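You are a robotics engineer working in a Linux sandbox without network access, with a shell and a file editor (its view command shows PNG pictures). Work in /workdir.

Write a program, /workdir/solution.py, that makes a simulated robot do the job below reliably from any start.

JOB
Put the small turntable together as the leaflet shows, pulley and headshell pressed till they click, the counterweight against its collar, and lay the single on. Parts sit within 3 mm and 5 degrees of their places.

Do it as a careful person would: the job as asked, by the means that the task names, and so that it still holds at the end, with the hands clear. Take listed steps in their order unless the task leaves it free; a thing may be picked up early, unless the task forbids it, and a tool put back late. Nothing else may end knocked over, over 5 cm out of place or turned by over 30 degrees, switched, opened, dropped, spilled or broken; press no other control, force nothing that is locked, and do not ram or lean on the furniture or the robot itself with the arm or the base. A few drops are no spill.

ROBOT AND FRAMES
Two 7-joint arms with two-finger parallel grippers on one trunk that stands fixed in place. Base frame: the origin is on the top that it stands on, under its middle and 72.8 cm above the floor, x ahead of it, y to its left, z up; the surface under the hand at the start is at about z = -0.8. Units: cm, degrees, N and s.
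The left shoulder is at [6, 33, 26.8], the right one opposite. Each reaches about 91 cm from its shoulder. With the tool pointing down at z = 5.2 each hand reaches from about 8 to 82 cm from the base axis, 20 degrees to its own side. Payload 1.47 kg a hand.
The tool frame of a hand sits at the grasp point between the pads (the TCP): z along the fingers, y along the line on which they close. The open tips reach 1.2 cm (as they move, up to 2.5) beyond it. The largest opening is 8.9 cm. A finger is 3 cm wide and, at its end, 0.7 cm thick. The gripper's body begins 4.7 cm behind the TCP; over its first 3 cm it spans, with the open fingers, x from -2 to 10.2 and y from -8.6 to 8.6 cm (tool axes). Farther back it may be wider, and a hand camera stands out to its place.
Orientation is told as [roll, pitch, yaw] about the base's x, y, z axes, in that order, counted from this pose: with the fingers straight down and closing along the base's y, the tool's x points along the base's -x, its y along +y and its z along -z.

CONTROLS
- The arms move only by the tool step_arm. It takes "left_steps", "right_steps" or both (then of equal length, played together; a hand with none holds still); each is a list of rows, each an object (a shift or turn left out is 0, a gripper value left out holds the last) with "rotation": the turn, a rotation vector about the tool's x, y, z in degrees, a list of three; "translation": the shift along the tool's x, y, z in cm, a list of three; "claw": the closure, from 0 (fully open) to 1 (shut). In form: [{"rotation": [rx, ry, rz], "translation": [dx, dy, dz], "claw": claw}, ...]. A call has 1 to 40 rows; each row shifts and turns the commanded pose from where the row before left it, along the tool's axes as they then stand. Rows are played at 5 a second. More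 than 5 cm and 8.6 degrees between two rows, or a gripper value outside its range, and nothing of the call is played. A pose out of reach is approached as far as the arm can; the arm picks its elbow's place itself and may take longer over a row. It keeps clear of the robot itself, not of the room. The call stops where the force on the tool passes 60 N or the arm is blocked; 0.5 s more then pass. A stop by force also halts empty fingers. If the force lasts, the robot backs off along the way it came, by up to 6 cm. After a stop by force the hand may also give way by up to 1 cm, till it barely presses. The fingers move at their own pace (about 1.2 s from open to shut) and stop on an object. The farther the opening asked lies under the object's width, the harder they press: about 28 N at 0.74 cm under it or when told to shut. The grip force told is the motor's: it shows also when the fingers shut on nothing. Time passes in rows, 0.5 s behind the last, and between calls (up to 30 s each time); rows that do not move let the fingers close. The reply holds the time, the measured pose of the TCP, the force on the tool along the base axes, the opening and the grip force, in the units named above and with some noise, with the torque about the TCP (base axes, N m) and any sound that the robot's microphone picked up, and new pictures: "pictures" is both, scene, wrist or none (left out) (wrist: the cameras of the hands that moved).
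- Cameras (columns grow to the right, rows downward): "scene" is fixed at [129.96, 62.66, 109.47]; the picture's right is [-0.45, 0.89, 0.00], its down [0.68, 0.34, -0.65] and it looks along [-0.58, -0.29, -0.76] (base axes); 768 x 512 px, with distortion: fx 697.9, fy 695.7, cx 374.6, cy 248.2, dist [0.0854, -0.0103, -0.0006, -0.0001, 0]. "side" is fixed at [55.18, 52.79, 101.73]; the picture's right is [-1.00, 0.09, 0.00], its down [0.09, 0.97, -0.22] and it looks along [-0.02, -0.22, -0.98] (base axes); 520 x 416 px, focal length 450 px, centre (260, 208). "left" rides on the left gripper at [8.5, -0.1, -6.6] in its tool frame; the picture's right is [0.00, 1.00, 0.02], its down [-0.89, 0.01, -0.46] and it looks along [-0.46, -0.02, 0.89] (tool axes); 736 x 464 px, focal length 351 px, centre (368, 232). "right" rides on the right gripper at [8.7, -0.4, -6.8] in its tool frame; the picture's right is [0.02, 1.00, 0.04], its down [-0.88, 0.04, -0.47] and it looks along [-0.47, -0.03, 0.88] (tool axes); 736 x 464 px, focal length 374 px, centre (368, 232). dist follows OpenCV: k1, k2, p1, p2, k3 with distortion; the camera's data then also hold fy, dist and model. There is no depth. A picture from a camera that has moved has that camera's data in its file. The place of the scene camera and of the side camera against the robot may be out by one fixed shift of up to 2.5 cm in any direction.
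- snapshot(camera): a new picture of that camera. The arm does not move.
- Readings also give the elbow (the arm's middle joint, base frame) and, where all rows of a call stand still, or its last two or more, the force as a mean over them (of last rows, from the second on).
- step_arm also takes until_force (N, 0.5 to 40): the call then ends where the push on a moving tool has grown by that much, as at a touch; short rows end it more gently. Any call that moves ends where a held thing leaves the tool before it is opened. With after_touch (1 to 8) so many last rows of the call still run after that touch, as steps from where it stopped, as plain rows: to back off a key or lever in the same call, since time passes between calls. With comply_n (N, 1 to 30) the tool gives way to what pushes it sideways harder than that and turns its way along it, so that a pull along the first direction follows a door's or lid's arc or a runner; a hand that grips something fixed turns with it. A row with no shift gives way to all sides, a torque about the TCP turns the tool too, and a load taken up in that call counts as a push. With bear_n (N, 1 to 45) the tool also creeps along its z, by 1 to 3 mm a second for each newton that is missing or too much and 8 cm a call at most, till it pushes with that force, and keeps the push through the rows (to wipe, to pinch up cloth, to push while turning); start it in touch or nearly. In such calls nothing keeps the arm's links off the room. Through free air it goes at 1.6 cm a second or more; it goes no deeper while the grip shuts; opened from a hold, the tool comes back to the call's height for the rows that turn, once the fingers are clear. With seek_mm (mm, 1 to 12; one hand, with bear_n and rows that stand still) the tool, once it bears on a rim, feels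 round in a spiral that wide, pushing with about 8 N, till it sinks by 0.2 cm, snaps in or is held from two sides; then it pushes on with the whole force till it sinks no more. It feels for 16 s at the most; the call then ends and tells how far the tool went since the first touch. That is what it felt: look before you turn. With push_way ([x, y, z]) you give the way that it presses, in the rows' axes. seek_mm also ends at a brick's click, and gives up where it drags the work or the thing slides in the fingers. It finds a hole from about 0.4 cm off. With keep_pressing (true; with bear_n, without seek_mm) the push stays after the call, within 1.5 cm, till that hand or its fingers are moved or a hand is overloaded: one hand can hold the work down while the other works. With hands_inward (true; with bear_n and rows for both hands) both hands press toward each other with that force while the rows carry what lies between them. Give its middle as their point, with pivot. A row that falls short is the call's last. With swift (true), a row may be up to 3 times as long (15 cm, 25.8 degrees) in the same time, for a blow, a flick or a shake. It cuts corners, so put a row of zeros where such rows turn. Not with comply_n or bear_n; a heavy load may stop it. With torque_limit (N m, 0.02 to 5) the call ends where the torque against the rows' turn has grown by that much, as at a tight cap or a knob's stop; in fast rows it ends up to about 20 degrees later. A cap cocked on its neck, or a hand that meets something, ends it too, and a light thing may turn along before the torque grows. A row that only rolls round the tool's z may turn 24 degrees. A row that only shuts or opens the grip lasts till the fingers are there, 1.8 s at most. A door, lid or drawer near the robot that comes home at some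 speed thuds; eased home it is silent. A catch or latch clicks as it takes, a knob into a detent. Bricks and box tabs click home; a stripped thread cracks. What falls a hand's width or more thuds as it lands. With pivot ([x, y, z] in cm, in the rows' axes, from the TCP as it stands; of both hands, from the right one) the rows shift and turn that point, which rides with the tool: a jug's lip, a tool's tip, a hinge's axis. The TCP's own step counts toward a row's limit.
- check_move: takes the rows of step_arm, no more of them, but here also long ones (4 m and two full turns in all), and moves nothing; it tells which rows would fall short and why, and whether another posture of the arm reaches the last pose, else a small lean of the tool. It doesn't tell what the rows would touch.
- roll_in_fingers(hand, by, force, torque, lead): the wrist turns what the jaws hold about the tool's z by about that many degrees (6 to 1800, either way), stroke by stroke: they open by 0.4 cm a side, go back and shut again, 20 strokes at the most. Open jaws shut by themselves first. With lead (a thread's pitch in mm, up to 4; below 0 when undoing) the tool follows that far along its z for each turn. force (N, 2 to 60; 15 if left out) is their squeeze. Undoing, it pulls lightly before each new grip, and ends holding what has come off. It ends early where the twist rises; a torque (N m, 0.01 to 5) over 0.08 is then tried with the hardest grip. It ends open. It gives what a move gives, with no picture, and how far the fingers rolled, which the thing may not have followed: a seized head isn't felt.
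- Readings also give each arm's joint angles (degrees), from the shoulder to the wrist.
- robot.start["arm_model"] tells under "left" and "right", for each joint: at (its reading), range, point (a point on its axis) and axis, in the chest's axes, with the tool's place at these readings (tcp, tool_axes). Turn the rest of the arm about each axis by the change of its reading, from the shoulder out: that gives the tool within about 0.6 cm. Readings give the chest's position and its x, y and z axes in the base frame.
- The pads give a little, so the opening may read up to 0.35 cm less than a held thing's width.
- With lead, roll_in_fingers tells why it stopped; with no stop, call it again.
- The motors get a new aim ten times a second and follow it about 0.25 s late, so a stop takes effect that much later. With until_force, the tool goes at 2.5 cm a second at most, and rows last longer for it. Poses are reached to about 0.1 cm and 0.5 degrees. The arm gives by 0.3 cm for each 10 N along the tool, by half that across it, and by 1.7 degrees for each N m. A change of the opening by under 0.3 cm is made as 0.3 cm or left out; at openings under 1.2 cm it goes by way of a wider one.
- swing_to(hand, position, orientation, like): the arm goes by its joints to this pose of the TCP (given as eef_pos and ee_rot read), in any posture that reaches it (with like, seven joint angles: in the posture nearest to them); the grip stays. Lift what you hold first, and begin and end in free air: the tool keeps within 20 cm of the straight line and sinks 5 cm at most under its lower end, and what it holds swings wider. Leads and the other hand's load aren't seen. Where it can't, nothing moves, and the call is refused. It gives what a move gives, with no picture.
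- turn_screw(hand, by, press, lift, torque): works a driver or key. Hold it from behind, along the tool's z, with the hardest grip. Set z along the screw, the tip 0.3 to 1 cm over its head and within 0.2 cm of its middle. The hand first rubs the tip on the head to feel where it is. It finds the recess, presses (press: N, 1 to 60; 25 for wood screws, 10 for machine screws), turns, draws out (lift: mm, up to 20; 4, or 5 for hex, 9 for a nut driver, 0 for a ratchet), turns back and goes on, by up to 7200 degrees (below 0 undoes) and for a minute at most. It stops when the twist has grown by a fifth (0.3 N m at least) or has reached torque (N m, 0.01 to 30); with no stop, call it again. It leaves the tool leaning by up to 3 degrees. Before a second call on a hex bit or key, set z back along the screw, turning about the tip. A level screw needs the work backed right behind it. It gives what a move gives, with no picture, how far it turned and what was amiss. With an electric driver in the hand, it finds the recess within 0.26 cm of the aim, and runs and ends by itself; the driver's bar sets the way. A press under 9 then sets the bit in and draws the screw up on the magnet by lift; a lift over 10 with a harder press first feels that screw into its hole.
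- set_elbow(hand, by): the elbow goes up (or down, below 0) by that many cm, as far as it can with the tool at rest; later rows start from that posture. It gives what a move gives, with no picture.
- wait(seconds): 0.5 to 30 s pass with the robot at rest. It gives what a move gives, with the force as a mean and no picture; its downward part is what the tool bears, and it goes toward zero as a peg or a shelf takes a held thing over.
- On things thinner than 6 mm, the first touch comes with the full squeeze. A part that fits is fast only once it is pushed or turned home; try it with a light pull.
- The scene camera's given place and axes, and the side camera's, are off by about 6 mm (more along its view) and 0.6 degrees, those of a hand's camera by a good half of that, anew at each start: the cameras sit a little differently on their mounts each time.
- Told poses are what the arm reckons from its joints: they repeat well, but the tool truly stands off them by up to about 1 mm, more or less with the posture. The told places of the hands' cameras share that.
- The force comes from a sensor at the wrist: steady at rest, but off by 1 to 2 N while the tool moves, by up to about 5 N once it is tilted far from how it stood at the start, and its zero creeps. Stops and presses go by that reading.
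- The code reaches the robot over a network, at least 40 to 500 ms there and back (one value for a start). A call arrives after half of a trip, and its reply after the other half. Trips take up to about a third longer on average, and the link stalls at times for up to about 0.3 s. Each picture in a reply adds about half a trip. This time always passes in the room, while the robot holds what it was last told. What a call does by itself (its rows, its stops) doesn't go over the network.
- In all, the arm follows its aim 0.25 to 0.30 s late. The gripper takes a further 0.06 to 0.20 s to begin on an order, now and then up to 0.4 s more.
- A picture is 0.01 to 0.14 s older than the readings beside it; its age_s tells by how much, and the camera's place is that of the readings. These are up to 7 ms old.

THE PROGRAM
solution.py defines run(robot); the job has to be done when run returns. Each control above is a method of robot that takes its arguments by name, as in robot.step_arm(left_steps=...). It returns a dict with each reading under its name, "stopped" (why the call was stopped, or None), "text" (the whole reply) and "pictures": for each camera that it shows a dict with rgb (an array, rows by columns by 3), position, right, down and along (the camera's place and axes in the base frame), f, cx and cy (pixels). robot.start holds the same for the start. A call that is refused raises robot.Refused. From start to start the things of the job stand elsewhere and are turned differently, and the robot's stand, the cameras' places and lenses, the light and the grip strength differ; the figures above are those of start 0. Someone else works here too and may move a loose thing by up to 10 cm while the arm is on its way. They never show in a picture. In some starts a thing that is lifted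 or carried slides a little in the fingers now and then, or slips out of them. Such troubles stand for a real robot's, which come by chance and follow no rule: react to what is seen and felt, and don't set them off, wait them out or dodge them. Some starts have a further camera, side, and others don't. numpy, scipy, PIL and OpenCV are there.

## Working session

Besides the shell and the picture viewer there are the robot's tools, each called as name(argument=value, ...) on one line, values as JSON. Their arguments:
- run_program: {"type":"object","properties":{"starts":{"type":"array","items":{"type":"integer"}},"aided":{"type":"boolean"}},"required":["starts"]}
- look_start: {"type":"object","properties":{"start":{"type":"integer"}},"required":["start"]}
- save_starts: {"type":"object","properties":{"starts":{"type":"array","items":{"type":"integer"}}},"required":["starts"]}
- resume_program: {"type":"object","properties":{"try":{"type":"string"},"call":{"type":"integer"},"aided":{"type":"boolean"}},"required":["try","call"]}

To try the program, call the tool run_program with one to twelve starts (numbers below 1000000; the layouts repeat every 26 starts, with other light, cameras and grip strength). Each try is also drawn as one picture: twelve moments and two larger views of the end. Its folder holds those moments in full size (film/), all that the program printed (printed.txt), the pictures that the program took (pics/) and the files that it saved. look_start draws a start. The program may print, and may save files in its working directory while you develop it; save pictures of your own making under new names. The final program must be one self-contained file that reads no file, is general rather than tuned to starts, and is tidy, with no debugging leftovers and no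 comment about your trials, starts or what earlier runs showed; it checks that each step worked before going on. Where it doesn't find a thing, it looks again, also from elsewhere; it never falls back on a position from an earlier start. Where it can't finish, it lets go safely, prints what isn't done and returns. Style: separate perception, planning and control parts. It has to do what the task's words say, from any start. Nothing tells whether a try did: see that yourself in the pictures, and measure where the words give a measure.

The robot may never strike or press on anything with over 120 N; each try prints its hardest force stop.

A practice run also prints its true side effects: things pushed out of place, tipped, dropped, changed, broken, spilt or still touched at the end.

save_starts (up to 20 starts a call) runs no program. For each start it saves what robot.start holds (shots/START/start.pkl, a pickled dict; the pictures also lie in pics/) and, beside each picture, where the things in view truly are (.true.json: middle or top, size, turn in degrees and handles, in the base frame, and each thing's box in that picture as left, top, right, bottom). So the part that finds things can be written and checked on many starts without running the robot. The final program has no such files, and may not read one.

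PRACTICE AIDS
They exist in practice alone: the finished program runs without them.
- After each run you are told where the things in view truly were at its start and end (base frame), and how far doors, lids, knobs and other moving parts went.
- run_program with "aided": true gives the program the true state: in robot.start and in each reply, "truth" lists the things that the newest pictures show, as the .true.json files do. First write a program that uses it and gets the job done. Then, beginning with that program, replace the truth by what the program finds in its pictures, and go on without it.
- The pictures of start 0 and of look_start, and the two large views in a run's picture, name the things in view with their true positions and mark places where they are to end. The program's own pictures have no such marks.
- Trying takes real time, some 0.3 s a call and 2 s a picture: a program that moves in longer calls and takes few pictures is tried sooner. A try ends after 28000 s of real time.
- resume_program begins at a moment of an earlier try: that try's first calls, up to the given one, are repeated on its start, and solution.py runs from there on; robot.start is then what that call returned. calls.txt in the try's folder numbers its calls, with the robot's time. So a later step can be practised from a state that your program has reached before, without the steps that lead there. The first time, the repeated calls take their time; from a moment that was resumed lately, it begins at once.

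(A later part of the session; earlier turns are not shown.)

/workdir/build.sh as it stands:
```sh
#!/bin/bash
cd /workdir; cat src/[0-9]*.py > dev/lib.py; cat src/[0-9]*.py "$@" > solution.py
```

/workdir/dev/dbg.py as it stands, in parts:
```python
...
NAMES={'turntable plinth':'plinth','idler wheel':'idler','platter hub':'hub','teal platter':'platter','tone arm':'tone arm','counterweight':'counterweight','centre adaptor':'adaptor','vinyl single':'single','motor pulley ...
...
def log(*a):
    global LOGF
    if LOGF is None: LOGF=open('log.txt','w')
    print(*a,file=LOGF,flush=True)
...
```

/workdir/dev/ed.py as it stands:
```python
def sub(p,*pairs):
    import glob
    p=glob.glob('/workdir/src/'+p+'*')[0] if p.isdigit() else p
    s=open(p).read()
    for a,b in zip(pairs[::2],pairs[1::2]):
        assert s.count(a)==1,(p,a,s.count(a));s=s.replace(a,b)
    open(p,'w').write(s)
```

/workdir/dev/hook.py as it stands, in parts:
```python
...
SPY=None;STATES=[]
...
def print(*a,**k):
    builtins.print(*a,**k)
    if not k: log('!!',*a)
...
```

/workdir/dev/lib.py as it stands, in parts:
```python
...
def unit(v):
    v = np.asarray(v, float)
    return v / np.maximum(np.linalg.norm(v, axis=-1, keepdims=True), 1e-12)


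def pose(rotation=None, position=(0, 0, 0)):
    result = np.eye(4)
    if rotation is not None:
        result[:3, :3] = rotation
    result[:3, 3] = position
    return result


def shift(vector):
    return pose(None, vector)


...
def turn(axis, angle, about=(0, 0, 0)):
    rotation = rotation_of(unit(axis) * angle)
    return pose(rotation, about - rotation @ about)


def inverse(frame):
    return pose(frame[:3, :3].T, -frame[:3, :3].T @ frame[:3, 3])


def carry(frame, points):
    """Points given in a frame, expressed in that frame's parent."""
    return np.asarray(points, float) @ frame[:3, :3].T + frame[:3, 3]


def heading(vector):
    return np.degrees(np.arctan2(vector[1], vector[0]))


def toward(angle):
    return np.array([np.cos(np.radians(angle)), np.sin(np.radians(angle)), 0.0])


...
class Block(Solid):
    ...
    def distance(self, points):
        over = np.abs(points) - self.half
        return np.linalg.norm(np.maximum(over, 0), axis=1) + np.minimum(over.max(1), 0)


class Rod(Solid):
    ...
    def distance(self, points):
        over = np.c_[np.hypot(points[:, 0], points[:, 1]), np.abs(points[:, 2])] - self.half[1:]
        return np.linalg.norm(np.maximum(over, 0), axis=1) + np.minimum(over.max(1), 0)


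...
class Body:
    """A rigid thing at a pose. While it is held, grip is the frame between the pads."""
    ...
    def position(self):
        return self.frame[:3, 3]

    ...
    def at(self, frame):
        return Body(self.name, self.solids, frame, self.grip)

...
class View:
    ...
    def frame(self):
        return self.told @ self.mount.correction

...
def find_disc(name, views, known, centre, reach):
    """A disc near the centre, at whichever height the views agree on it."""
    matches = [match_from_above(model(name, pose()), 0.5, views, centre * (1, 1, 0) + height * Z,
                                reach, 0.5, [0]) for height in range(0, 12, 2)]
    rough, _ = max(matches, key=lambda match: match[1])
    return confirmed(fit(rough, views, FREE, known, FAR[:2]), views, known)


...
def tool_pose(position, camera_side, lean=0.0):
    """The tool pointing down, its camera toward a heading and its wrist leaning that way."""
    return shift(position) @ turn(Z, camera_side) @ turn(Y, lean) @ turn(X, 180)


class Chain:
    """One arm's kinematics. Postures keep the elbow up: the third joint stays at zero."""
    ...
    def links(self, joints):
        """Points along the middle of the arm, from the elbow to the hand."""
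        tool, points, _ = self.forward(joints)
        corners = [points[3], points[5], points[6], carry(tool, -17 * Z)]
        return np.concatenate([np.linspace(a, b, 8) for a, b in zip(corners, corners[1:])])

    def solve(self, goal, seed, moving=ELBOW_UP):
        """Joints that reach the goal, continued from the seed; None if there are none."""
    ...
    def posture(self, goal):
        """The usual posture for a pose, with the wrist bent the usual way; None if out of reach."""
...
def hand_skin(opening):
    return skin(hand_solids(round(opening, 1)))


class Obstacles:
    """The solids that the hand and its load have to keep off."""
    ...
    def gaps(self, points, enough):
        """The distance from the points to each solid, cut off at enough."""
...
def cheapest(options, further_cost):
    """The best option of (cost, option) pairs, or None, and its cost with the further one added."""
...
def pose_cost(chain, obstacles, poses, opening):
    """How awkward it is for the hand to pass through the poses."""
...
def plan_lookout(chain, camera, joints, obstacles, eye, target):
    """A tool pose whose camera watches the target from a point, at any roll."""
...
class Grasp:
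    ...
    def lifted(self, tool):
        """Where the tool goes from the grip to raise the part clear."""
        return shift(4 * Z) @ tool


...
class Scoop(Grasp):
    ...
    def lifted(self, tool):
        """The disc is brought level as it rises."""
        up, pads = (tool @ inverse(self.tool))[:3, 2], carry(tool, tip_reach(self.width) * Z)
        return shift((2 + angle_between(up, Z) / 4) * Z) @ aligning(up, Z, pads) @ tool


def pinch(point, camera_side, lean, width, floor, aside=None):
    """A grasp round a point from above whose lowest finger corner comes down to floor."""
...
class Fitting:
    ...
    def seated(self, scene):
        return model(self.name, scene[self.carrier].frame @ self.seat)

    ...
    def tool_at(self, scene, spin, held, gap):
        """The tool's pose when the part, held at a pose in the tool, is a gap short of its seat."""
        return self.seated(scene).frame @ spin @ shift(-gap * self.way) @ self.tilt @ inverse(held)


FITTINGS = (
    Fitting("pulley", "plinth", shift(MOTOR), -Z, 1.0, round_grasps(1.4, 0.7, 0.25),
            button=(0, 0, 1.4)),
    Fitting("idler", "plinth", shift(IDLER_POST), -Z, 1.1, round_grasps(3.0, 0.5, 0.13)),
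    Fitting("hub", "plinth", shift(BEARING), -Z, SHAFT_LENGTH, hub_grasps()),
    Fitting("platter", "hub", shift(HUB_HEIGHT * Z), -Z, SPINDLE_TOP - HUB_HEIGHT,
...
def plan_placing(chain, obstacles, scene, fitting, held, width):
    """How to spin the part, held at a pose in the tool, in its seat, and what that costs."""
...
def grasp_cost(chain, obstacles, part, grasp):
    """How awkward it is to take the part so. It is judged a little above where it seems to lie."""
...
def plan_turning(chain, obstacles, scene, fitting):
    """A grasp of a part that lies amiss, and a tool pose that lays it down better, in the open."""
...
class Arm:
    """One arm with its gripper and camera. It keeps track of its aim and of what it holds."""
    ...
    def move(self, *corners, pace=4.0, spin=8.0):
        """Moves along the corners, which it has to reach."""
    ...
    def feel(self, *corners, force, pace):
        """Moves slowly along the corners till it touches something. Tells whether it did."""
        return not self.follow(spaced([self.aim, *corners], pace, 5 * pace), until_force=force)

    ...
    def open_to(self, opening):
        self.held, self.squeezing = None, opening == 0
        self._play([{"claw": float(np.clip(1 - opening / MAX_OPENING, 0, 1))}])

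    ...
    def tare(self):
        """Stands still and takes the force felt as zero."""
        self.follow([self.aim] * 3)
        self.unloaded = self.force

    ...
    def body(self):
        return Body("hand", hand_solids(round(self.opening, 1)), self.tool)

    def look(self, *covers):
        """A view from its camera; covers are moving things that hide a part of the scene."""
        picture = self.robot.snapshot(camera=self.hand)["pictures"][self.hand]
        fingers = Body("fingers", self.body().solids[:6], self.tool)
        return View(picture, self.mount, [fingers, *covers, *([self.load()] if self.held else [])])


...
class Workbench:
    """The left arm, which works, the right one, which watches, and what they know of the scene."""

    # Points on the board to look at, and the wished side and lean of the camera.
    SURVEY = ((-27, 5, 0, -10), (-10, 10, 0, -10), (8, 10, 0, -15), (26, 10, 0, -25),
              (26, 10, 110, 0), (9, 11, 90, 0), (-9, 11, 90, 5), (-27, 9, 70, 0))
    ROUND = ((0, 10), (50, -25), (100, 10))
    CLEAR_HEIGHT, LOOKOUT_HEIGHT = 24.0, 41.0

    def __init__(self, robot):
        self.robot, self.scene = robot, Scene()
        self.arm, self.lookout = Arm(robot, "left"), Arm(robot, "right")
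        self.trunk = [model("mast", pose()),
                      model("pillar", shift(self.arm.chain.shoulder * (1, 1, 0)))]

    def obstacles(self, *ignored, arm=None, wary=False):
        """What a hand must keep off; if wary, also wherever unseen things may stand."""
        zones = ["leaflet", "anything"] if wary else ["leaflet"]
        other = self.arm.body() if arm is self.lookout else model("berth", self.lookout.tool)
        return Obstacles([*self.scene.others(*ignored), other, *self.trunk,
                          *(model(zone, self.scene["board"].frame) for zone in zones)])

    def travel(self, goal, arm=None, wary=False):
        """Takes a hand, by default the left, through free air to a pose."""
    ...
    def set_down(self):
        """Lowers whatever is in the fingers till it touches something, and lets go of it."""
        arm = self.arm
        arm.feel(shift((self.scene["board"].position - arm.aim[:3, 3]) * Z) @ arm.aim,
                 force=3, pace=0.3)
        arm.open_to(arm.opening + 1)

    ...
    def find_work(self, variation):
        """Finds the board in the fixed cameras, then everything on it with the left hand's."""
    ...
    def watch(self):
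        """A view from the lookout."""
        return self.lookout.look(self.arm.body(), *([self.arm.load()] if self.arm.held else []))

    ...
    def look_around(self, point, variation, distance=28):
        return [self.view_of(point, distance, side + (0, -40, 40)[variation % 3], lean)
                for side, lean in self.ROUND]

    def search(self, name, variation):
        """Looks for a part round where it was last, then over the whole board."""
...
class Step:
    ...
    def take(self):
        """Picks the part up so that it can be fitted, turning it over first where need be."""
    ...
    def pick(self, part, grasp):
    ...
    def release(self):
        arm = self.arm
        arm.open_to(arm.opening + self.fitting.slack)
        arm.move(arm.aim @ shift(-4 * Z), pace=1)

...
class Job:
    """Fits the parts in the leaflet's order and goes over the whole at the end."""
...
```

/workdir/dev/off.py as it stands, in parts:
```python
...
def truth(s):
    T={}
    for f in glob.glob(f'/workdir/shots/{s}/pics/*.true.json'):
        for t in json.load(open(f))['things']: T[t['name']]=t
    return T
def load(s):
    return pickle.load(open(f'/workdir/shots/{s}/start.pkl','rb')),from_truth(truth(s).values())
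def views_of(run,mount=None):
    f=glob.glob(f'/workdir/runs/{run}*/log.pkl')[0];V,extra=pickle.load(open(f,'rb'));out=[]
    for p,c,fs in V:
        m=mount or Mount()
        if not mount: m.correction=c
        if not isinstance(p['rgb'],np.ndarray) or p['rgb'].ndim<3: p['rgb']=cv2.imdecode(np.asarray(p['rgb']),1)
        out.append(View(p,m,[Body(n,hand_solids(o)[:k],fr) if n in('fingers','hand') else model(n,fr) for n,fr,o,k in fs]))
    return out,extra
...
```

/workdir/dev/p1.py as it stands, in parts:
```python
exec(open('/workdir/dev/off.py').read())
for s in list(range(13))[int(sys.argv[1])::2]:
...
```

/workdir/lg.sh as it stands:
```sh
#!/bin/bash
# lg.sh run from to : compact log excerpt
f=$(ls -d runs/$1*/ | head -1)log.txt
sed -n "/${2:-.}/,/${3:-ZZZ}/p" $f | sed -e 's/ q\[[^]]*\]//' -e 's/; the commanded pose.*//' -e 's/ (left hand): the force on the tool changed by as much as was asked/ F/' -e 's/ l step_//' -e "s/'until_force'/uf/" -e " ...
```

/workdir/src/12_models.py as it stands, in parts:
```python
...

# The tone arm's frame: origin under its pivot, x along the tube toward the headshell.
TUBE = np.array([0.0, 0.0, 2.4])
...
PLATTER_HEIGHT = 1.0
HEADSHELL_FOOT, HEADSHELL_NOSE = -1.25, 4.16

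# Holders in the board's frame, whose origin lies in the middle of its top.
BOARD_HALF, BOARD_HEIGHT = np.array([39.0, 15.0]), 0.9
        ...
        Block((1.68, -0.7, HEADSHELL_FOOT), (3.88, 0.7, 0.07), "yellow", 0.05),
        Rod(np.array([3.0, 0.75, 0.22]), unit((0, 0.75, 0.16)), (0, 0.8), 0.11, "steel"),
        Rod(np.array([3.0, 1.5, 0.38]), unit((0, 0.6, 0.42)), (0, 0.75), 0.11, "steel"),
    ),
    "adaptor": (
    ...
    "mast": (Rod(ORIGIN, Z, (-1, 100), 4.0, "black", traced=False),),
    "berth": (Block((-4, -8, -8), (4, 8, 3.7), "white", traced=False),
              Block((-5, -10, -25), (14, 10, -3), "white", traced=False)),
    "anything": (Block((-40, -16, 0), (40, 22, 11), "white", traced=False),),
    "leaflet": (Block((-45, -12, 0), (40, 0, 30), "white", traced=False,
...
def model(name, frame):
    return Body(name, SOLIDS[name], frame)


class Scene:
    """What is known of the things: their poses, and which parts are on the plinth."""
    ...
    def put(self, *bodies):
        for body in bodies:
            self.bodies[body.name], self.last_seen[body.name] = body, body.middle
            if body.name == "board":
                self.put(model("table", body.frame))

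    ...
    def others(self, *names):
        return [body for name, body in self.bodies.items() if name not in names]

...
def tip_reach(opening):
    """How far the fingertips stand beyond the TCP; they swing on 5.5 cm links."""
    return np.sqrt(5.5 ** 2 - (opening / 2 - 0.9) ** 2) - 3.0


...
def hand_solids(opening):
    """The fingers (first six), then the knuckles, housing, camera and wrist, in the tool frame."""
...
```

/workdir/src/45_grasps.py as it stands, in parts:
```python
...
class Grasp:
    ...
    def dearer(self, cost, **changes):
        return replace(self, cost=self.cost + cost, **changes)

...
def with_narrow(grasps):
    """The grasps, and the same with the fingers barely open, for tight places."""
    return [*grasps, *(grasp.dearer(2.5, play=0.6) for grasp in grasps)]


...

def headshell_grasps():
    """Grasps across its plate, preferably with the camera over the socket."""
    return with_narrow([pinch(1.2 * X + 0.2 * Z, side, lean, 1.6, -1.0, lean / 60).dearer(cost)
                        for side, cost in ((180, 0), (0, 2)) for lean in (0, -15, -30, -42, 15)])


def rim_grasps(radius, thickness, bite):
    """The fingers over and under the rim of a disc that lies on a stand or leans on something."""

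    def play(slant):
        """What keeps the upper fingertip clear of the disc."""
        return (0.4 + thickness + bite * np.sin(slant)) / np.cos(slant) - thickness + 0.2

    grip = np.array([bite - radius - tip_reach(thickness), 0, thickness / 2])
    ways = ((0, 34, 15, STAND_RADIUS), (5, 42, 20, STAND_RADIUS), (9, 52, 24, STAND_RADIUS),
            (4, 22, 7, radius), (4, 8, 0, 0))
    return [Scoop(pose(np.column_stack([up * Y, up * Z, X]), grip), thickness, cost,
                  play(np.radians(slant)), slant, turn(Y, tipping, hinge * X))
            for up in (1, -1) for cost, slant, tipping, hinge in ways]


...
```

```bash
cd /workdir && cat > /tmp/f.py <<'E'
exec(open('/workdir/dev/off.py').read())
d,B=load(2);S=Scene();S.put(*B.values());L=Chain(d,'left');f=FITTINGS[4]
for g in FITTINGS[:4]: S.put(g.seated(S))
bodies=[model('mast',pose()),model('pillar',shift((6,33,0))),*S.others(f.name),model('leaflet',S['board'].frame)];o=Obstacles(bodies)
for g in f.grasps:
    path=g.path(S[f.name]);path.append(g.lifted(path[-1]))
    gp=min((round(min(Obstacles([b]).gaps(carry(x,hand_skin(g.opening)),2).min() for x in path),2),b.name) for b in bodies)
    q=L.solve(path[2],[60,-30,0,170,0,60,150 if f.grasps.index(g)<5 else -30])
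    print(*gp,q is not None and q.round(),L.posture(path[0]) is not None,grasp_cost(L,o,S[f.name],g),plan_placing(L,o,S,f,inverse(g.tool),g.width)[1])
print(plan_turning(L,o,S,f) is not None)
for s in range(13): print(load(s)[1]['tone arm'].position[:2],round(heading(load(s)[1]['tone arm'].frame[:3,0])),end=' ')
E
python3 /tmp/f.py
```

```text
0.52 board [ 53. -48.   0. 185.  -0.  43. 146.] False inf 0.9206012960620972
0.62 board [ 57. -36.   0. 177.  -7.  47. 155.] True 2.194002967780345 0.8056838993309218
0.54 board [ 61. -24.   0. 170. -11.  53. 162.] True 1.624445772415291 1.246394545232919
0.51 board [ 65. -14.   0. 162. -13.  60. 167.] True 1.9353412540900161 3.4573485154360464
0.59 board [ 42. -78.   0. 196.  13.  52. 128.] False inf 0.8126751915980979
0.52 board [ 53. -48.   0. 185.  -0.  43. -34.] False inf inf
0.62 board [ 47. -65.   0. 192.   9.  45. -46.] False inf 0.45997200129654386
0.05 pillar False False inf 0.8609386639500539
-0.07 pillar False False inf 1.207168835508118
0.59 board [ 59. -30.   0. 173.  -9.  50. -21.] True 0.5525276713607413 inf
True
[22.17 18.6 ] 91 [18.1 15.2] 90 [17.21 18.31] 93 [22.33 12.8 ] 89 [22.39 15.33] 97 [23.44 13.1 ] 92 [20.36 14.5 ] 88 [21.63 19.  ] 89 [22.35 13.32] 85 [19.12 16.91] 86 [20.72 12.92] 96 [18.85 15.02] 85 [20.02 22.72] 96 
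```

```bash
cd /workdir && cat > /tmp/f.py <<'E'
exec(open('/workdir/dev/off.py').read())
for s in range(13):
  d,B=load(s);S=Scene();S.put(*B.values());L=Chain(d,'left');R=Chain(d,'right');f=FITTINGS[4]
  class RR: start=d
  ra=Arm(RR,'right');bd=S['board'].frame;o=[]
  for eye in ((-14,-26,43),(-14,-30,45),(-22,-27,43),(-26,-24,41)):
    LK=plan_lookout(R,ra.camera,ra.joints,Obstacles([model('leaflet',bd)]),*carry(bd,[eye,(0,-3,6)]))
    T=f.tool_at(S,pose(),inverse(f.grasps[1].tool),3);P=carry(T,hand_skin(3))
    o.append('%s %.1f/%.1f'%(carry(inverse(bd),LK[:3,3]).round().astype(int),Body('h',hand_solids(8.9),LK).distance(L.links(L.posture(T))).min(),model('berth',LK).distance(P).min()))
  print(s,*o)
E
python3 /tmp/f.py
```

```text
0 [ -7 -25  35] 29.9/19.3 [ -7 -29  36] 34.2/23.6 [-14 -27  36] 32.5/25.5 [-16 -23  36] 27.5/25.2
1 [ -8 -25  34] 9.1/-2.2 [-10 -29  35] 13.5/1.6 [-13 -25  37] 8.5/-2.6 [-17 -21  37] 4.7/0.9
2 [ -7 -25  35] 8.8/-2.7 [ -8 -29  36] 12.8/-0.4 [-14 -26  36] 8.6/-2.1 [-17 -23  36] 6.0/-0.1
3 [ -7 -26  34] 13.8/2.1 [ -7 -30  36] 17.3/5.1 [-13 -27  36] 13.6/0.1 [-16 -22  37] 8.0/-3.2
4 [ -9 -25  33] 10.6/-0.3 [ -9 -28  36] 14.6/1.4 [-16 -26  34] 12.3/0.3 [-19 -24  33] 9.3/-1.5
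5 [ -7 -26  34] 14.3/3.0 [ -8 -30  35] 17.8/6.3 [-13 -27  36] 14.4/0.9 [-16 -24  35] 10.8/-0.9
6 [ -8 -25  34] 11.0/0.3 [ -9 -29  35] 14.5/3.5 [-13 -25  36] 11.4/-1.4 [-16 -21  36] 5.8/-3.7
7 [ -8 -25  33] 12.0/0.3 [ -8 -29  35] 15.9/3.2 [-14 -26  35] 12.1/-0.1 [-16 -23  35] 8.2/-2.0
8 [ -9 -26  34] 10.7/-0.0 [ -8 -29  36] 14.5/1.5 [-13 -25  37] 9.3/-2.3 [-17 -21  37] 4.9/0.7
9 [ -8 -25  34] 10.2/-1.6 [ -9 -28  36] 14.1/0.7 [-14 -25  36] 8.8/-2.7 [-17 -21  36] 3.8/-2.1
10 [ -9 -25  33] 11.6/1.2 [ -9 -28  36] 15.5/3.2 [-15 -26  34] 13.3/0.5 [-18 -23  34] 10.1/-0.8
11 [ -7 -26  34] 11.8/-0.1 [ -7 -29  37] 15.3/1.0 [-12 -25  38] 9.6/-2.5 [-16 -20  38] 4.1/-1.8
12 [ -9 -25  33] 13.4/2.2 [ -8 -28  35] 16.7/4.4 [-15 -26  34] 13.1/0.6 [-17 -23  34] 9.8/-1.0
```

```bash
cd /workdir && cat > /tmp/e.py <<'E'
exec(open('/workdir/dev/ed.py').read())
sub('12','''    "berth": (Block((-4, -8, -8), (4, 8, 3.7), "white", traced=False),
              Block((-5, -10, -25), (14, 10, -3), "white", traced=False)),
''','')
sub('70','''        other = self.arm.body() if arm is self.lookout else model("berth", self.lookout.tool)
''','''        other = self.lookout.body().at(self.lookout.tool @ shift(self.BERTH * Z))
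        if arm is self.lookout:
            other = self.arm.body()
''','CLEAR_HEIGHT, LOOKOUT_HEIGHT = 24.0, 41.0','CLEAR_HEIGHT, LOOKOUT_HEIGHT, BERTH = 24.0, 41.0, 2.0')
E
python3 /tmp/e.py; sed -i "s/model('berth',LK)/Body('h',hand_solids(8.9),LK@shift(2*Z))/" dev/p1.py; ./build.sh; export OMP_NUM_THREADS=1 OPENBLAS_NUM_THREADS=1; python3 dev/p1.py 0 > /tmp/o0 2>&1 & python3 dev/p1.py 1 > /tmp/o1 2>&1; wait; cat /tmp/o0 /tmp/o1 | grep -c NONE; cat /tmp/o0 /tmp/o1 | awk -F'|' '{split($1,a," "); print a[1],$5}' | paste - - - -
cat > dev/e11.py <<'E'
def run(robot):
    job=Job(Workbench(robot));b=job.bench;b.find_work(0);a=b.arm;S=b.scene
    st={s.name:s for s in job.steps};s=st['headshell']
    def tr(n): return [v for k,v in SPY.truth.items() if NAMES.get(k)==n][0]
    for x,lean in ((0.8,-15),(0.8,0),(1.0,-15),(1.2,0),(1.2,-15)):
        try:
            s.pick(S['headshell'],pinch(x*X+0.2*Z,180,lean,1.6,-1.0,lean/60));w=a.opening
            a.move(s.taken_at,pace=1);S.put(model('headshell',a.load().frame));s.release();a.look()
            log('!! HS',x,lean,w,tr('headshell')['centre'])
            if tr('headshell')['centre'][2]>3:
                a.move(s.taken_at,pace=1);a.move(a.aim@shift(1.5*X),pace=.5);a.move(a.aim@shift(-4*Z),pace=1);a.look();log('!! after slide',tr('headshell')['centre'])
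                b.search('headshell',0)
        except Setback as e: log('!!',e)
    s=st['single']
    for f in FITTINGS:
        if f.name in('hub','adaptor'): S.put(f.seated(S))
    try:
        s.take();L=a.load();spot=carry(S['board'].frame,(-6,9,0))
        b.travel(shift((0,0,6))@a.aim)
        d=carry(S['board'].frame,(49.5,-3,3))-a.load().position;log('far',d)
    except Setback as e: log('!!',e)
E
```

```text
0
0  ton g1 1.0/0.4 d21 	2  ton g1 2.2/0.8 d21 	4  ton g1 1.1/0.7 d21 	6  ton g1 0.9/0.7 d24 
8  ton g1 0.7/0.8 d21 	10  ton g1 1.3/0.8 d21 	12  ton g2 1.6/0.9 d24 	1  ton g1 1.3/0.8 d21 
3  ton g1 0.8/0.6 d24 	5  ton g0 0.7/0.8 d21 	7  ton g1 1.2/0.6 d21 	9  ton g1 1.3/0.7 d24 
11  ton g1 1.0/0.7 d21 			
```

```bash
cd /workdir && python3 - <<'E'
s=open('dev/e11.py').read()
s=s[:s.rindex('    try:')]+'''    try:
        s.take();f=replace(s.fitting,carrier='platter',seat=shift(4*Z),tilt=turn(Y,12,7.5*X))
        sp,_=plan_placing(a.chain,b.obstacles(),S,f,a.held.frame,a.opening);T=f.tool_at(S,sp,a.held.frame,0);back=-unit(T[:3,2]*(1,1,0));T=shift(2.8*back)@T
        b.travel(T);a.move(shift(-2.8*Z)@T,pace=.5);S.put(model('single',S['platter'].frame@shift(Z)).at(shift(S['platter'].position+Z+2.8*back)));s.release()
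        V=b.look_around(S['single'].middle,0,33);P=find_disc('single',V,S.others('single'),S['single'].middle,10);S.put(P);log('!! single',tr('single'))
        for floor in (0.0,):
            w=7.58;mid=P.position-back*(8.75-w/2)
            T,_=cheapest([(0,tool_pose(mid+(tip_reach(w)+floor)*Z,heading(back)+k)) for k in(90,-90)],lambda t:pose_cost(a.chain,b.obstacles('single','platter'),[t],8.2))
            a.open_to(8.2);b.travel(shift(3*Z)@T);a.look();a.tare();a.feel(shift(-.4*Z)@T,force=3,pace=.15);a.move(shift(.15*Z)@a.aim);a.look()
            a.open_to(0);a.tare();log('!! width',a.opening,a.force-a.unloaded);a.move(shift(5*Z)@a.aim,pace=1);a.look();b.watch();log('!! lifted',a.opening,tr('single'))
            a.move(shift(6*Y)@a.aim);a.move(shift(-6*Y)@a.aim);a.look();log('!! moved',a.opening,tr('single'));b.set_down();a.move(shift(5*Z)@a.aim)
    except Setback as e: log('!!',e)
'''
open('dev/e11.py','w').write(s)
E
./build.sh dev/dbg.py dev/e11.py dev/hook.py
```

```text
(no output)
```

run_program(starts=[28], aided=true)

```text
start 28: the program ran to its end; ended at 175 s after 112 calls; force stops 0; side effects: none; picture: runs/026_start28/film.png
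truly, at the start (base frame, cm): turntable plinth middle [53.5, 18.2, 5.3], turned -163.0 degrees; idler wheel middle [55.8, 37.2, 0.9], turned 162.0 degrees; platter hub middle [79.5, 38.2, 3.0], turned 153.0 degrees; teal platter middle [29.2, 18.1, 3.1], turned 101.0 degrees; tone arm middle [17.0, 22.3, 4.5], turned -177.0 degrees; counterweight middle [41.7, 33.7, 1.6], turned -177.0 degrees; centre adaptor middle [71.5, 39.6, 0.8], turned 79.0 degrees; vinyl single middle [79.1, 20.5, 3.0], turned 15.0 degrees; motor pulley middle [47.7, 36.2, 1.1], turned -124.0 degrees; headshell middle [31.2, 31.7, 1.5], turned -88.0 degrees; leaflet middle [53.8, -4.3, 12.8], turned -178.0 degrees; red work board middle [53.2, 23.1, 2.8], turned -177.0 degrees
truly, at the end (base frame, cm): turntable plinth middle [53.5, 18.2, 5.3], turned -163.0 degrees; idler wheel middle [55.8, 37.2, 0.9], turned 162.0 degrees; platter hub middle [79.5, 38.2, 3.0], turned 153.0 degrees; teal platter middle [28.7, 14.3, 2.9], turned 100.0 degrees; tone arm middle [17.0, 22.3, 4.5], turned -177.0 degrees; counterweight middle [41.7, 33.7, 1.6], turned -177.0 degrees; centre adaptor middle [71.5, 39.6, 0.8], turned 79.0 degrees; vinyl single middle [30.4, 12.2, 2.9], turned -73.0 degrees; motor pulley middle [47.7, 36.2, 1.1], turned -124.0 degrees; headshell middle [31.2, 31.7, 1.5], turned -88.0 degrees; red work board middle [53.2, 23.1, 2.8], turned -177.0 degrees; leaflet middle [53.8, -4.3, 12.8], turned -178.0 degrees
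```

```bash
cd /workdir; grep '!!' runs/026*/log.txt | cut -c1-220
```

```text
!! no pose is in reach
!! HS 0.8 0 1.56 [31.3, 31.7, 1.5]
!! no pose is in reach
!! HS 1.2 0 1.56 [31.2, 31.7, 1.5]
!! no pose is in reach
!! single {'name': 'vinyl single', 'centre': [34.2, 19.0, 4.3], 'size': [17.5, 17.5, 0.2], 'yaw': -76.0, 'tilt': 4, 'foot_top_z': [3.6, 5.1]}
!! width 2.68 [0. 0. 0.]
!! lifted 0.52 {'name': 'vinyl single', 'centre': [31.7, 16.1, 10.0], 'size': [17.5, 17.5, 0.2], 'yaw': -68.0, 'tilt': 47, 'foot_top_z': [1.1, 18.9]}
!! moved 0.52 {'name': 'vinyl single', 'centre': [31.7, 16.0, 10.0], 'size': [17.5, 17.5, 0.2], 'yaw': -68.0, 'tilt': 47, 'foot_top_z': [1.0, 18.9]}
```

```bash
cd /workdir && W=150 ./lg.sh 026 "!! single" "!! lifted" | tail -22; grep "snap" runs/026*/log.txt | tail -6 | paste -s; grep "~ platter" runs/026*/log.txt | head -3; python3 - <<'E'
exec(open('/workdir/dev/off.py').read())
for g in FITTINGS[6].grasps[:10]: print(carry(inverse(g.tool),[(3,.75,.22),(3,2.1,.8)])[:,0],end='')
V,_=views_of('026');n=len(V);print(n)
cv2.imwrite('/tmp/v.png',np.hstack([cv2.resize(V[i].rgb,(490,309)) for i in (n-5,n-4,n-3)])[...,::-1])
E
```

```text
!! single {'name': 'vinyl single', 'centre': [34.2, 19.0, 4.3], 'size': [17.5, 17.5, 0.2], 'yaw': -76.0, 'tilt': 4, 'foot_top_z': [3.6, 5.1]}
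  #95 150.2 1  p[40.85,22.57,26.37] r[-15.0,-7.7,-107.6] F[-0.9,0.6,-0.5] w8.16 
  #96 154.2 17  p[30.69,15.5,8.71] r[-0.1,0.0,133.7] F[0.2,0.4,0.1] w8.16 
  #98 155.5 3  p[30.7,15.5,8.74] r[-0.1,0.0,133.6] F[0.1,0.3,-0.1] w8.16 
  #99 161.1 25 {uf: 3} p[30.71,15.48,5.31] r[-0.1,0.0,133.6] F[-0.3,0.1,-0.4] w8.16 
  #100 161.8 1  p[30.74,15.49,5.48] r[-0.1,0.0,133.6] F[0.0,0.2,-0.1] w8.16 
  ~ single [34.2, 19.0, 4.3] -> [33.5, 17.8, 4.6] -76.0 7
  #102 163.9 1  p[31.02,15.37,6.24] r[0.7,-0.1,133.9] F[-0.6,1.3,6.1] w4.47 stopped in row 1 (left hand): the held thing left the tool
  ~ single [33.5, 17.8, 4.6] -> [33.1, 17.1, 4.8] -76.0 12
  #103 165.1 3  p[31.18,15.29,6.56] r[0.7,0.1,134.0] F[1.4,2.1,11.6] w2.68 
!! width 2.68 [0. 0. 0.]
  ~ platter [29.2, 18.0, 3.5] -> [29.2, 18.1, 3.1] 97.0 0
  ~ single [33.1, 17.1, 4.8] -> [31.7, 16.1, 10.0] -68.0 47
  #104 167.3 8  p[30.95,15.36,11.03] r[0.5,0.0,134.0] F[-0.4,0.4,1.0] w0.52 
!! lifted 0.52 {'name': 'vinyl single', 'centre': [31.7, 16.1, 10.0], 'size': [17.5, 17.5, 0.2], 'yaw': -68.0, 'tilt': 47, 'foot_top_z': [1.1, 18.9]}
  #94 snap left v24	  #97 snap left v25	  #101 snap left v26	  #105 snap left v27	  #106 snap right v28	  #109 snap left v29
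  ~ platter [29.2, 18.0, 3.5] -> [29.2, 18.1, 3.1] 97.0 0
  ~ platter [29.2, 18.1, 3.2] -> [28.9, 17.6, 4.3] 100.0 26
  ~ platter [28.9, 17.6, 4.3] -> [28.7, 14.3, 2.9] 100.0 15
[-1.8 -1.8][-1.98 -1.83][-2.05 -1.76][-2.02 -1.64][-1.49 -1.64][1.8 1.8][1.49 1.64][1.07 1.36][0.65 1.04][1.98 1.83]30
```

View /tmp/v.png

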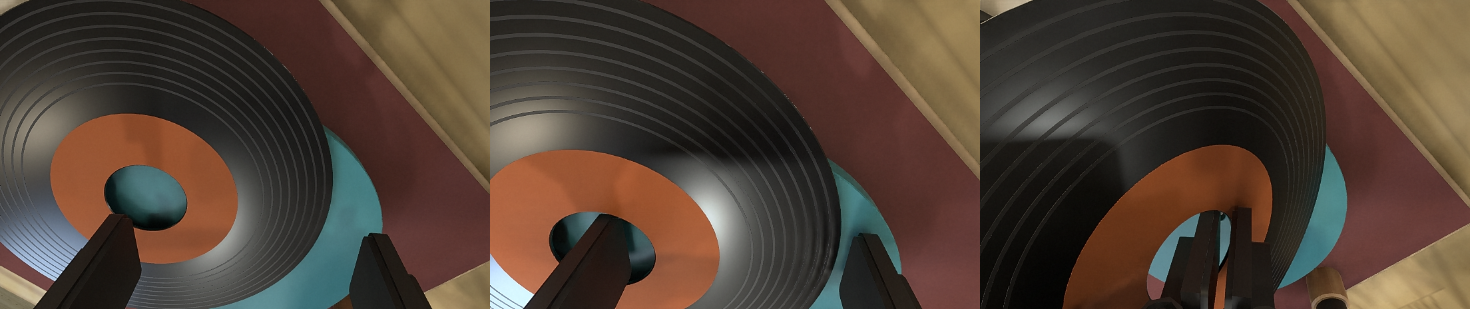

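```bash
cd /workdir && cat > /tmp/e.py <<'E'
exec(open('/workdir/dev/ed.py').read())
s=open('/workdir/src/45_grasps.py').read()
i=s.index('def headshell_grasps');j=s.index('def rim_grasps')
s=s[:i]+'''def headshell_grasps():
    """Grasps across its plate, just clear of its finger lift; best with the camera over the socket."""
    grasps = []
    for (side, cost), lean in product(((180, 0), (0, 2)), (0, -15, -30, -42, 15)):
        grasp = pinch(1.2 * X + 0.2 * Z, side, lean, 1.6, -1.0, -abs(lean) / 60 * toward(side + 180)[0])
        lift = min(carry(inverse(grasp.tool), FINGER_LIFT)[:, 0], key=abs)
        grasps.append(grasp.dearer(cost, tool=grasp.tool @ shift((lift - 1.85 * np.sign(lift)) * X)))
    return with_narrow(grasps)


'''.replace(', -abs(lean) / 60 * toward(side + 180)[0])',', 0)')+s[j:]
open('/workdir/src/45_grasps.py','w').write(s)
sub('12','''HEADSHELL_FOOT, HEADSHELL_NOSE = -1.25, 4.16
''','''HEADSHELL_FOOT, HEADSHELL_NOSE = -1.25, 4.16
FINGER_LIFT = np.array([(3.0, 0.75, 0.22), (3.0, 1.5, 0.38), (3.0, 2.1, 0.8)])
''','''        Rod(np.array([3.0, 0.75, 0.22]), unit((0, 0.75, 0.16)), (0, 0.8), 0.11, "steel"),
        Rod(np.array([3.0, 1.5, 0.38]), unit((0, 0.6, 0.42)), (0, 0.75), 0.11, "steel"),
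''','''        *(Rod(a, unit(b - a), (0, 0.77), 0.11, "steel") for a, b in zip(FINGER_LIFT, FINGER_LIFT[1:])),
''')
E
python3 /tmp/e.py; ./build.sh dev/dbg.py dev/hook.py; python3 - <<'E'
exec(open('/workdir/dev/off.py').read())
for g in FITTINGS[6].grasps[:10]:
    c=carry(g.tool,[(x,0,tip_reach(1.6)) for x in(-1.5,1.5)]);print(carry(inverse(g.tool),FINGER_LIFT)[::2,0],'tips',c[:,::2].ravel())
E
export OMP_NUM_THREADS=1 OPENBLAS_NUM_THREADS=1; python3 dev/p1.py 0 > /tmp/o0 2>&1 & python3 dev/p1.py 1 > /tmp/o1 2>&1; wait; cat /tmp/o0 /tmp/o1 | grep -c NONE; cat /tmp/o0 /tmp/o1 | awk -F'|' '{split($1,a," "); print a[1],$7}' | paste - - - -
```

```text
[-1.85 -1.85] tips [ 2.65 -1.   -0.35 -1.  ]
[-2.   -1.85] tips [ 2.17 -0.93 -0.72 -0.15]
[-2.14 -1.85] tips [ 1.73 -0.7  -0.87  0.8 ]
[-2.24 -1.85] tips [ 1.46 -0.39 -0.77  1.62]
[-1.85 -2.  ] tips [ 2.76 -0.25 -0.13 -1.03]
[1.85 1.85] tips [-0.35 -1.    2.65 -1.  ]
[1.85 2.  ] tips [-0.13 -1.03  2.76 -0.25]
[1.85 2.14] tips [-0.08 -1.14  2.52  0.36]
[1.85 2.24] tips [-0.11 -1.33  2.12  0.67]
[2.   1.85] tips [-0.72 -0.15  2.17 -0.93]
0
0  hea g9 1.9/0.7 d17 	2  hea g0 3.2/0.1 d17 	4  hea g1 3.1/0.3 d17 	6  hea g2 0.8/0.6 d17 
8  hea g1 2.3/0.2 d17 	10  hea g2 0.9/0.6 d17 	12  hea g2 0.9/0.7 d17 	1  hea g1 2.5/0.2 d17 
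3  hea g2 1.4/0.6 d17 	5  hea g9 1.9/0.2 d17 	7  hea g0 3.8/0.2 d17 	9  hea g0 3.0/0.1 d17 
11  hea g0 3.0/0.1 d17 			
```

run_program(starts=[52], aided=true)

```text
start 52: the program ran to its end; ended at 845 s after 380 calls; force stops 0; side effects: none; picture: runs/027_start52/film.png
truly, at the start (base frame, cm): turntable plinth middle [60.4, 20.5, 5.0], turned 3.0 degrees; idler wheel middle [59.6, 36.1, 0.6], turned -173.0 degrees; platter hub middle [82.8, 33.8, 2.7], turned -99.0 degrees; teal platter middle [34.2, 18.0, 2.8], turned 49.0 degrees; tone arm middle [22.1, 22.6, 4.2], turned -179.0 degrees; counterweight middle [47.2, 33.2, 1.3], turned 180.0 degrees; centre adaptor middle [68.8, 37.9, 0.5], turned 60.0 degrees; vinyl single middle [84.2, 18.9, 2.7], turned 180.0 degrees; motor pulley middle [62.5, 34.9, 0.8], turned 59.0 degrees; headshell middle [37.0, 32.6, 1.2], turned 72.0 degrees; leaflet middle [60.3, -10.4, 12.5], turned 178.0 degrees; red work board middle [58.3, 22.2, 2.5], turned -179.0 degrees
truly, at the end (base frame, cm): turntable plinth middle [60.2, 20.5, 5.0], turned 3.0 degrees; idler wheel middle [53.5, 17.7, 6.5], turned -69.0 degrees; platter hub middle [56.7, 20.3, 6.9], turned -45.0 degrees; teal platter middle [56.7, 20.3, 7.9], turned 33.0 degrees; tone arm middle [69.6, 23.2, 8.4], turned 3.0 degrees; counterweight middle [69.2, 29.7, 9.3], turned 3.0 degrees; centre adaptor middle [68.7, 38.0, 0.5], turned 58.0 degrees; vinyl single middle [84.0, 18.9, 2.7], turned 180.0 degrees; headshell middle [70.9, 14.0, 9.2], turned 3.0 degrees; leaflet middle [60.3, -10.4, 12.5], turned 178.0 degrees; red work board middle [58.2, 22.3, 2.5], turned -179.0 degrees; blue shorts middle [97.9, -10.4,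 2.5], its own corners (two of the hem, then the upper outer ends) [[93.3, -9.1, -0.6], [94.5, -21.7, -0.6], [105.4, -22.2, -0.2], [107.8, -9.0, -0.5]], the middle of its top edge [100.4, -18.1, -0.6], 18% lying open
idler: it is not where it was
headshell: the arm fell short
headshell: there is no way on
headshell: there is no way on
headshell: there is no way on
headshell: there is no way on
headshell: there is no way on
headshell: there is no way on
Not fitted: headshell, adaptor, single.
```

```bash
cd /workdir; L=runs/027_start52/log.txt; sed -n '/push_home headshell/,/attempt 3 headshell/p' $L | grep -v "snap\|^best_fit\|^sits\|^to_go" | sed -e 's/; the commanded pose.*//' -e 's/hand out of reach, approached as far as the arm can//' -e 's/ (.* hand): the force on the tool changed by as much as was asked/ F/'| cut -c1-260 | head -70
```

```text
-- push_home headshell @231
  #232 414.9 l step_ 3  p[70.03,13.61,10.89] r[0.3,0.0,-87.5] F[-0.1,-0.3,-0.3] w1.57 q[16,47,1,69,-1,64,110] 
  #233 415.9 l step_ 1  p[70.03,13.61,10.89] r[0.3,0.0,-87.5] F[0.3,-0.4,-0.2] w1.57 q[16,47,1,69,-1,64,110] 
  ~ headshell [70.8, 12.8, 9.2] -> [70.7, 13.8, 9.2] 3.0 90
  #234 419.6 l step_ 15 {'until_force': 4} p[69.92,14.62,10.9] r[0.1,0.0,-87.2] F[1.1,-4.0,-0.3] w1.57 q[16,46,1,70,0,64,109] 
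  #235 420.5 l step_ 1  p[69.92,14.63,10.91] r[0.1,0.0,-87.2] F[0.5,-4.3,-0.4] w1.57 q[16,46,1,70,0,64,109] 
  #236 421.4 l step_ 1  p[69.91,14.64,10.94] r[0.1,-0.1,-87.3] F[0.4,-5.8,-0.4] w1.57 q[16,46,1,70,0,64,109] 
  #237 437.5 r step_ 1  p[50.7,-6.07,36.18] r[39.6,35.3,-28.7] F[0.3,0.5,-0.2] w0.0 q[14,0,-2,108,53,75,-143] 
  #238 440.7 r step_ 12  p[56.54,7.53,18.41] r[0.3,15.2,-89.3] F[0.2,0.5,-0.1] w0.0 q[32,30,3,86,13,56,-62] 
  #239 442.0 r step_ 3  p[56.52,7.5,18.37] r[0.3,15.1,-89.3] F[0.1,0.3,0.0] w0.0 q[32,30,3,86,13,56,-62] 
  #240 449.4 r step_ 34 {'until_force': 4} p[56.55,10.6,6.82] r[0.3,15.1,-89.3] F[-0.1,0.0,0.3] w0.0 q[35,42,3,86,14,43,-63] stopped in row 34 F
  #241 450.5 r step_ 1  p[56.57,10.6,6.82] r[0.3,15.2,-89.3] F[-2.2,-1.7,4.4] w0.0 q[35,42,3,86,14,43,-63] 
  #242 451.4 r step_ 1  p[56.57,10.59,6.82] r[0.4,15.3,-89.3] F[-1.9,-1.5,6.4] w0.0 q[35,42,3,86,14,43,-63] 
  #243 452.3 r step_ 1  p[56.57,10.59,6.81] r[0.4,15.3,-89.3] F[-4.2,-3.5,10.9] w0.0 q[35,42,3,86,14,43,-63] 
  #244 453.2 r step_ 1  p[56.56,10.59,6.81] r[0.7,15.5,-89.3] F[-2.6,-2.3,13.1] w0.0 q[35,42,4,87,14,42,-63] 
  #245 454.1 r step_ 1  p[56.56,10.58,6.81] r[0.8,15.7,-89.2] F[-2.9,-2.3,16.5] w0.0 q[35,42,4,87,14,42,-63] 
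  #246 455.0 r step_ 1  p[56.55,10.57,6.81] r[1.1,15.9,-89.2] F[-1.6,-1.3,19.3] w0.0 q[35,42,4,88,15,41,-63] 
  #247 455.9 r step_ 1  p[56.55,10.57,6.81] r[1.1,16.0,-89.1] F[-3.2,-1.6,22.0] w0.0 q[35,42,4,88,15,41,-64] 
  #248 456.8 r step_ 1  p[56.54,10.56,6.81] r[1.3,16.1,-89.1] F[-3.4,-3.1,25.7] w0.0 q[35,42,4,88,15,41,-64] 
  #249 457.7 r step_ 1  p[56.54,10.55,6.81] r[1.5,16.4,-89.1] F[-2.4,-0.9,28.0] w0.0 q[35,42,4,88,15,40,-64] 
  #250 458.6 r step_ 1  p[56.54,10.55,6.81] r[1.5,16.4,-89.0] F[-4.5,-3.0,32.4] w0.0 q[35,42,4,88,15,40,-64] 
  #251 459.5 r step_ 1  p[56.54,10.56,6.8] r[1.8,16.7,-89.0] F[-3.6,-2.1,35.3] w0.0 q[35,41,4,89,15,39,-64] 
  #252 460.4 l step_ 1  p[69.91,14.69,10.93] r[0.2,-0.1,-87.2] F[0.3,-1.0,-0.9] w1.57 q[16,46,1,70,0,64,109] 
  #253 461.3 l step_ 1  p[69.93,14.71,10.96] r[0.2,-0.2,-87.3] F[0.0,-3.1,-0.4] w1.57 q[16,46,1,70,0,64,109] 
  #254 462.2 l step_ 1  p[69.91,14.72,10.94] r[0.2,-0.3,-87.3] F[1.0,-4.3,-0.4] w1.57 q[16,46,1,70,0,64,109] 
  #255 463.1 l step_ 1  p[69.92,14.72,10.94] r[0.2,-0.3,-87.3] F[0.4,-4.6,-0.2] w1.57 q[15,46,1,70,0,64,109] 
  #256 464.0 l step_ 1  p[69.91,14.73,10.95] r[0.2,-0.4,-87.4] F[1.0,-5.4,-0.5] w1.57 q[15,46,1,71,0,64,109] 
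  #257 464.9 l step_ 1  p[69.9,14.75,10.98] r[0.2,-0.5,-87.5] F[1.3,-7.2,-0.3] w1.57 q[15,45,1,71,0,64,108] 
  #258 465.8 l step_ 1  p[69.9,14.75,10.99] r[0.2,-0.5,-87.5] F[1.1,-6.8,-0.4] w1.57 q[15,45,1,71,0,64,108] 
  #259 466.7 l step_ 1  p[69.92,14.76,11.01] r[0.2,-0.5,-87.5] F[0.2,-7.3,-0.2] w1.57 q[15,46,1,70,0,64,108] 
  #260 467.6 l step_ 1  p[69.91,14.77,11.03] r[0.2,-0.6,-87.5] F[0.8,-8.0,-0.3] w1.57 q[15,45,1,71,0,64,108] 
  #261 468.5 l step_ 1  p[69.91,14.78,11.01] r[0.2,-0.7,-87.6] F[1.2,-9.3,0.0] w1.57 q[15,45,1,71,0,64,108] 
  #262 469.4 l step_ 1  p[69.91,14.78,11.01] r[0.3,-0.7,-87.6] F[1.1,-9.3,-0.1] w1.57 q[15,45,1,71,0,64,108] 
  #263 470.3 l step_ 1  p[69.9,14.8,11.07] r[0.2,-0.8,-87.7] F[0.9,-10.5,-0.1] w1.57 q[15,45,1,71,0,64,108] 
  #264 471.2 l step_ 1  p[69.9,14.8,11.08] r[0.2,-0.8,-87.7] F[0.8,-10.7,-0.2] w1.57 q[15,45,1,71,0,64,108] 
  #265 472.1 l step_ 1  p[69.9,14.82,11.08] r[0.2,-0.9,-87.8] F[0.8,-11.8,0.2] w1.57 q[15,45,1,71,0,63,108] 
  #266 473.0 l step_ 1  p[69.88,14.82,11.06] r[0.2,-0.9,-87.8] F[0.9,-11.9,0.2] w1.57 q[15,45,1,71,0,63,108] 
  #267 473.9 l step_ 1  p[69.86,14.84,11.1] r[0.2,-1.0,-87.9] F[0.8,-13.4,0.1] w1.57 q[15,45,1,71,0,63,108] 
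  #268 474.8 l step_ 1  p[69.85,14.85,11.15] r[0.2,-1.0,-87.9] F[0.8,-13.2,0.3] w1.57 q[15,45,1,71,0,63,108] 
  #269 475.7 l step_ 1  p[69.83,14.87,11.21] r[0.3,-1.0,-88.0] F[1.3,-14.1,0.6] w1.57 q[15,45,1,71,0,63,108] 
  #271 478.5 l step_ 6  p[69.86,14.89,11.19] r[-0.1,-0.9,-87.7] F[0.9,2.1,-1.6] w1.57 q[15,45,1,70,0,64,108] 
  #272 481.8 r step_ 13  p[56.68,7.63,18.23] r[0.2,15.1,-89.9] F[0.2,0.3,-0.3] w0.0 q[32,31,4,86,12,55,-61] 
  #273 483.1 r step_ 12  p[56.65,7.59,22.78] r[0.2,15.1,-89.9] F[0.0,0.4,-0.1] w0.0 q[32,29,4,81,12,62,-60] right : row 3 (row 3: the arm would meet the other arm; short by 3.5 cm and 0.0 degrees)
!! headshell: the arm fell short
==== -- attempt 1 headshell @273
  #274 485.8 l wait 0 {'seconds': 2} p[69.87,14.88,11.18] r[-0.2,-0.8,-87.7] F[0.8,2.0,-1.0] w1.57 q[15,45,1,70,0,64,108] 
wide_fit: 0.71 plinth [59.92 20.5   5.09] tilt 0.6 yaw 3.5 ERR [-0.28  0.    0.09] (tilt 0 yaw 3.0) 
-- push_home headshell @275
  #276 487.8 l step_ 3  p[69.87,14.88,11.18] r[-0.2,-0.8,-87.7] F[0.9,1.9,-0.9] w1.57 q[15,45,1,70,0,64,108] 
  #277 489.1 l step_ 3 {'until_force': 4} p[69.86,14.88,11.2] r[-0.2,-0.9,-87.7] F[0.4,1.7,-1.4] w1.57 q[15,45,1,70,0,64,108] 
  #278 490.0 l step_ 1  p[69.83,14.89,11.22] r[-0.1,-1.0,-87.8] F[1.9,1.4,-0.8] w1.57 q[15,45,1,71,0,64,108] 
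  #279 490.9 l step_ 1  p[69.84,14.89,11.23] r[-0.2,-1.0,-87.8] F[0.5,0.7,-0.5] w1.57 q[15,45,1,70,0,64,108] 
  #280 491.8 l step_ 1  p[69.81,14.92,11.25] r[0.0,-1.4,-87.9] F[2.1,-1.2,-0.3] w1.57 q[15,45,1,71,1,64,107] 
  #281 492.8 l step_ 1  p[69.82,14.94,11.25] r[-0.1,-1.4,-87.8] F[1.1,-3.0,-0.2] w1.57 q[15,45,1,71,1,64,107] 
  #282 515.5 r step_ 1  p[56.64,7.6,22.76] r[0.2,15.1,-89.9] F[-0.2,0.3,-0.2] w0.0 q[32,29,4,81,12,62,-60] 
  #283 516.4 r step_ 2  p[56.66,7.59,22.87] r[0.2,15.1,-89.9] F[0.2,0.0,0.0] w0.0 q[32,29,4,81,12,62,-60] right : row 1 (row 1: the arm would meet the other arm; short by 0.5 cm and 0.0 degrees)
  #284 518.1 l step_ 3  p[69.83,14.92,11.21] r[-0.1,-1.0,-87.8] F[1.6,1.6,-0.6] w1.57 q[15,45,1,71,0,64,108] 
  #285 519.1 r step_ 2  p[56.67,7.61,22.94] r[0.2,15.1,-89.9] F[0.2,0.2,0.1] w0.0 q[32,29,4,81,12,62,-60] right : row 1 (row 1: the arm would meet the other arm; short by 0.5 cm and 0.0 degrees)
!! headshell: there is no way on
==== -- attempt 2 headshell @285
  #286 522.4 l wait 0 {'seconds': 2} p[69.83,14.91,11.21] r[-0.1,-1.0,-87.8] F[1.1,2.1,-0.9] w1.57 q[15,45,1,71,0,64,108] 
-- put_back headshell @287
  ~ headshell [70.6, 14.0, 9.6] -> [71.0, 14.1, 9.5] 4.0 89
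  #288 523.8 l step_ 1  p[69.76,14.85,11.2] r[-0.4,-1.5,-87.6] F[-0.5,2.5,-0.9] w2.56 q[15,45,1,71,1,64,108] 
  ~ headshell [71.0, 14.1, 9.5] -> [70.9, 14.0, 9.2] 3.0 90
  #289 525.9 l step_ 7  p[69.81,14.7,15.33] r[-0.2,-1.7,-87.7] F[0.1,-0.5,0.0] w2.56 q[15,43,1,67,1,69,108] 
  #290 528.5 l step_ 9  p[71.01,18.3,28.41] r[12.4,-1.9,-141.3] F[0.1,-0.4,-0.2] w2.56 q[2,34,12,64,3,74,50] 
  #291 530.4 l step_ 1  p[71.03,18.29,28.46] r[12.4,-1.9,-141.3] F[0.0,-0.7,-0.2] w8.87 q[2,34,12,64,3,74,50] 
  #293 533.6 l step_ 8  p[69.82,10.89,29.05] r[-4.4,10.5,178.4] F[0.2,-0.8,-0.5] w8.87 q[14,37,13,58,-16,78,25] 
  #295 538.3 l step_ 17  p[68.37,19.87,27.96] r[-0.2,-10.1,-70.0] F[0.2,-0.7,-0.2] w8.87 q[9,29,0,70,9,76,117] 
```

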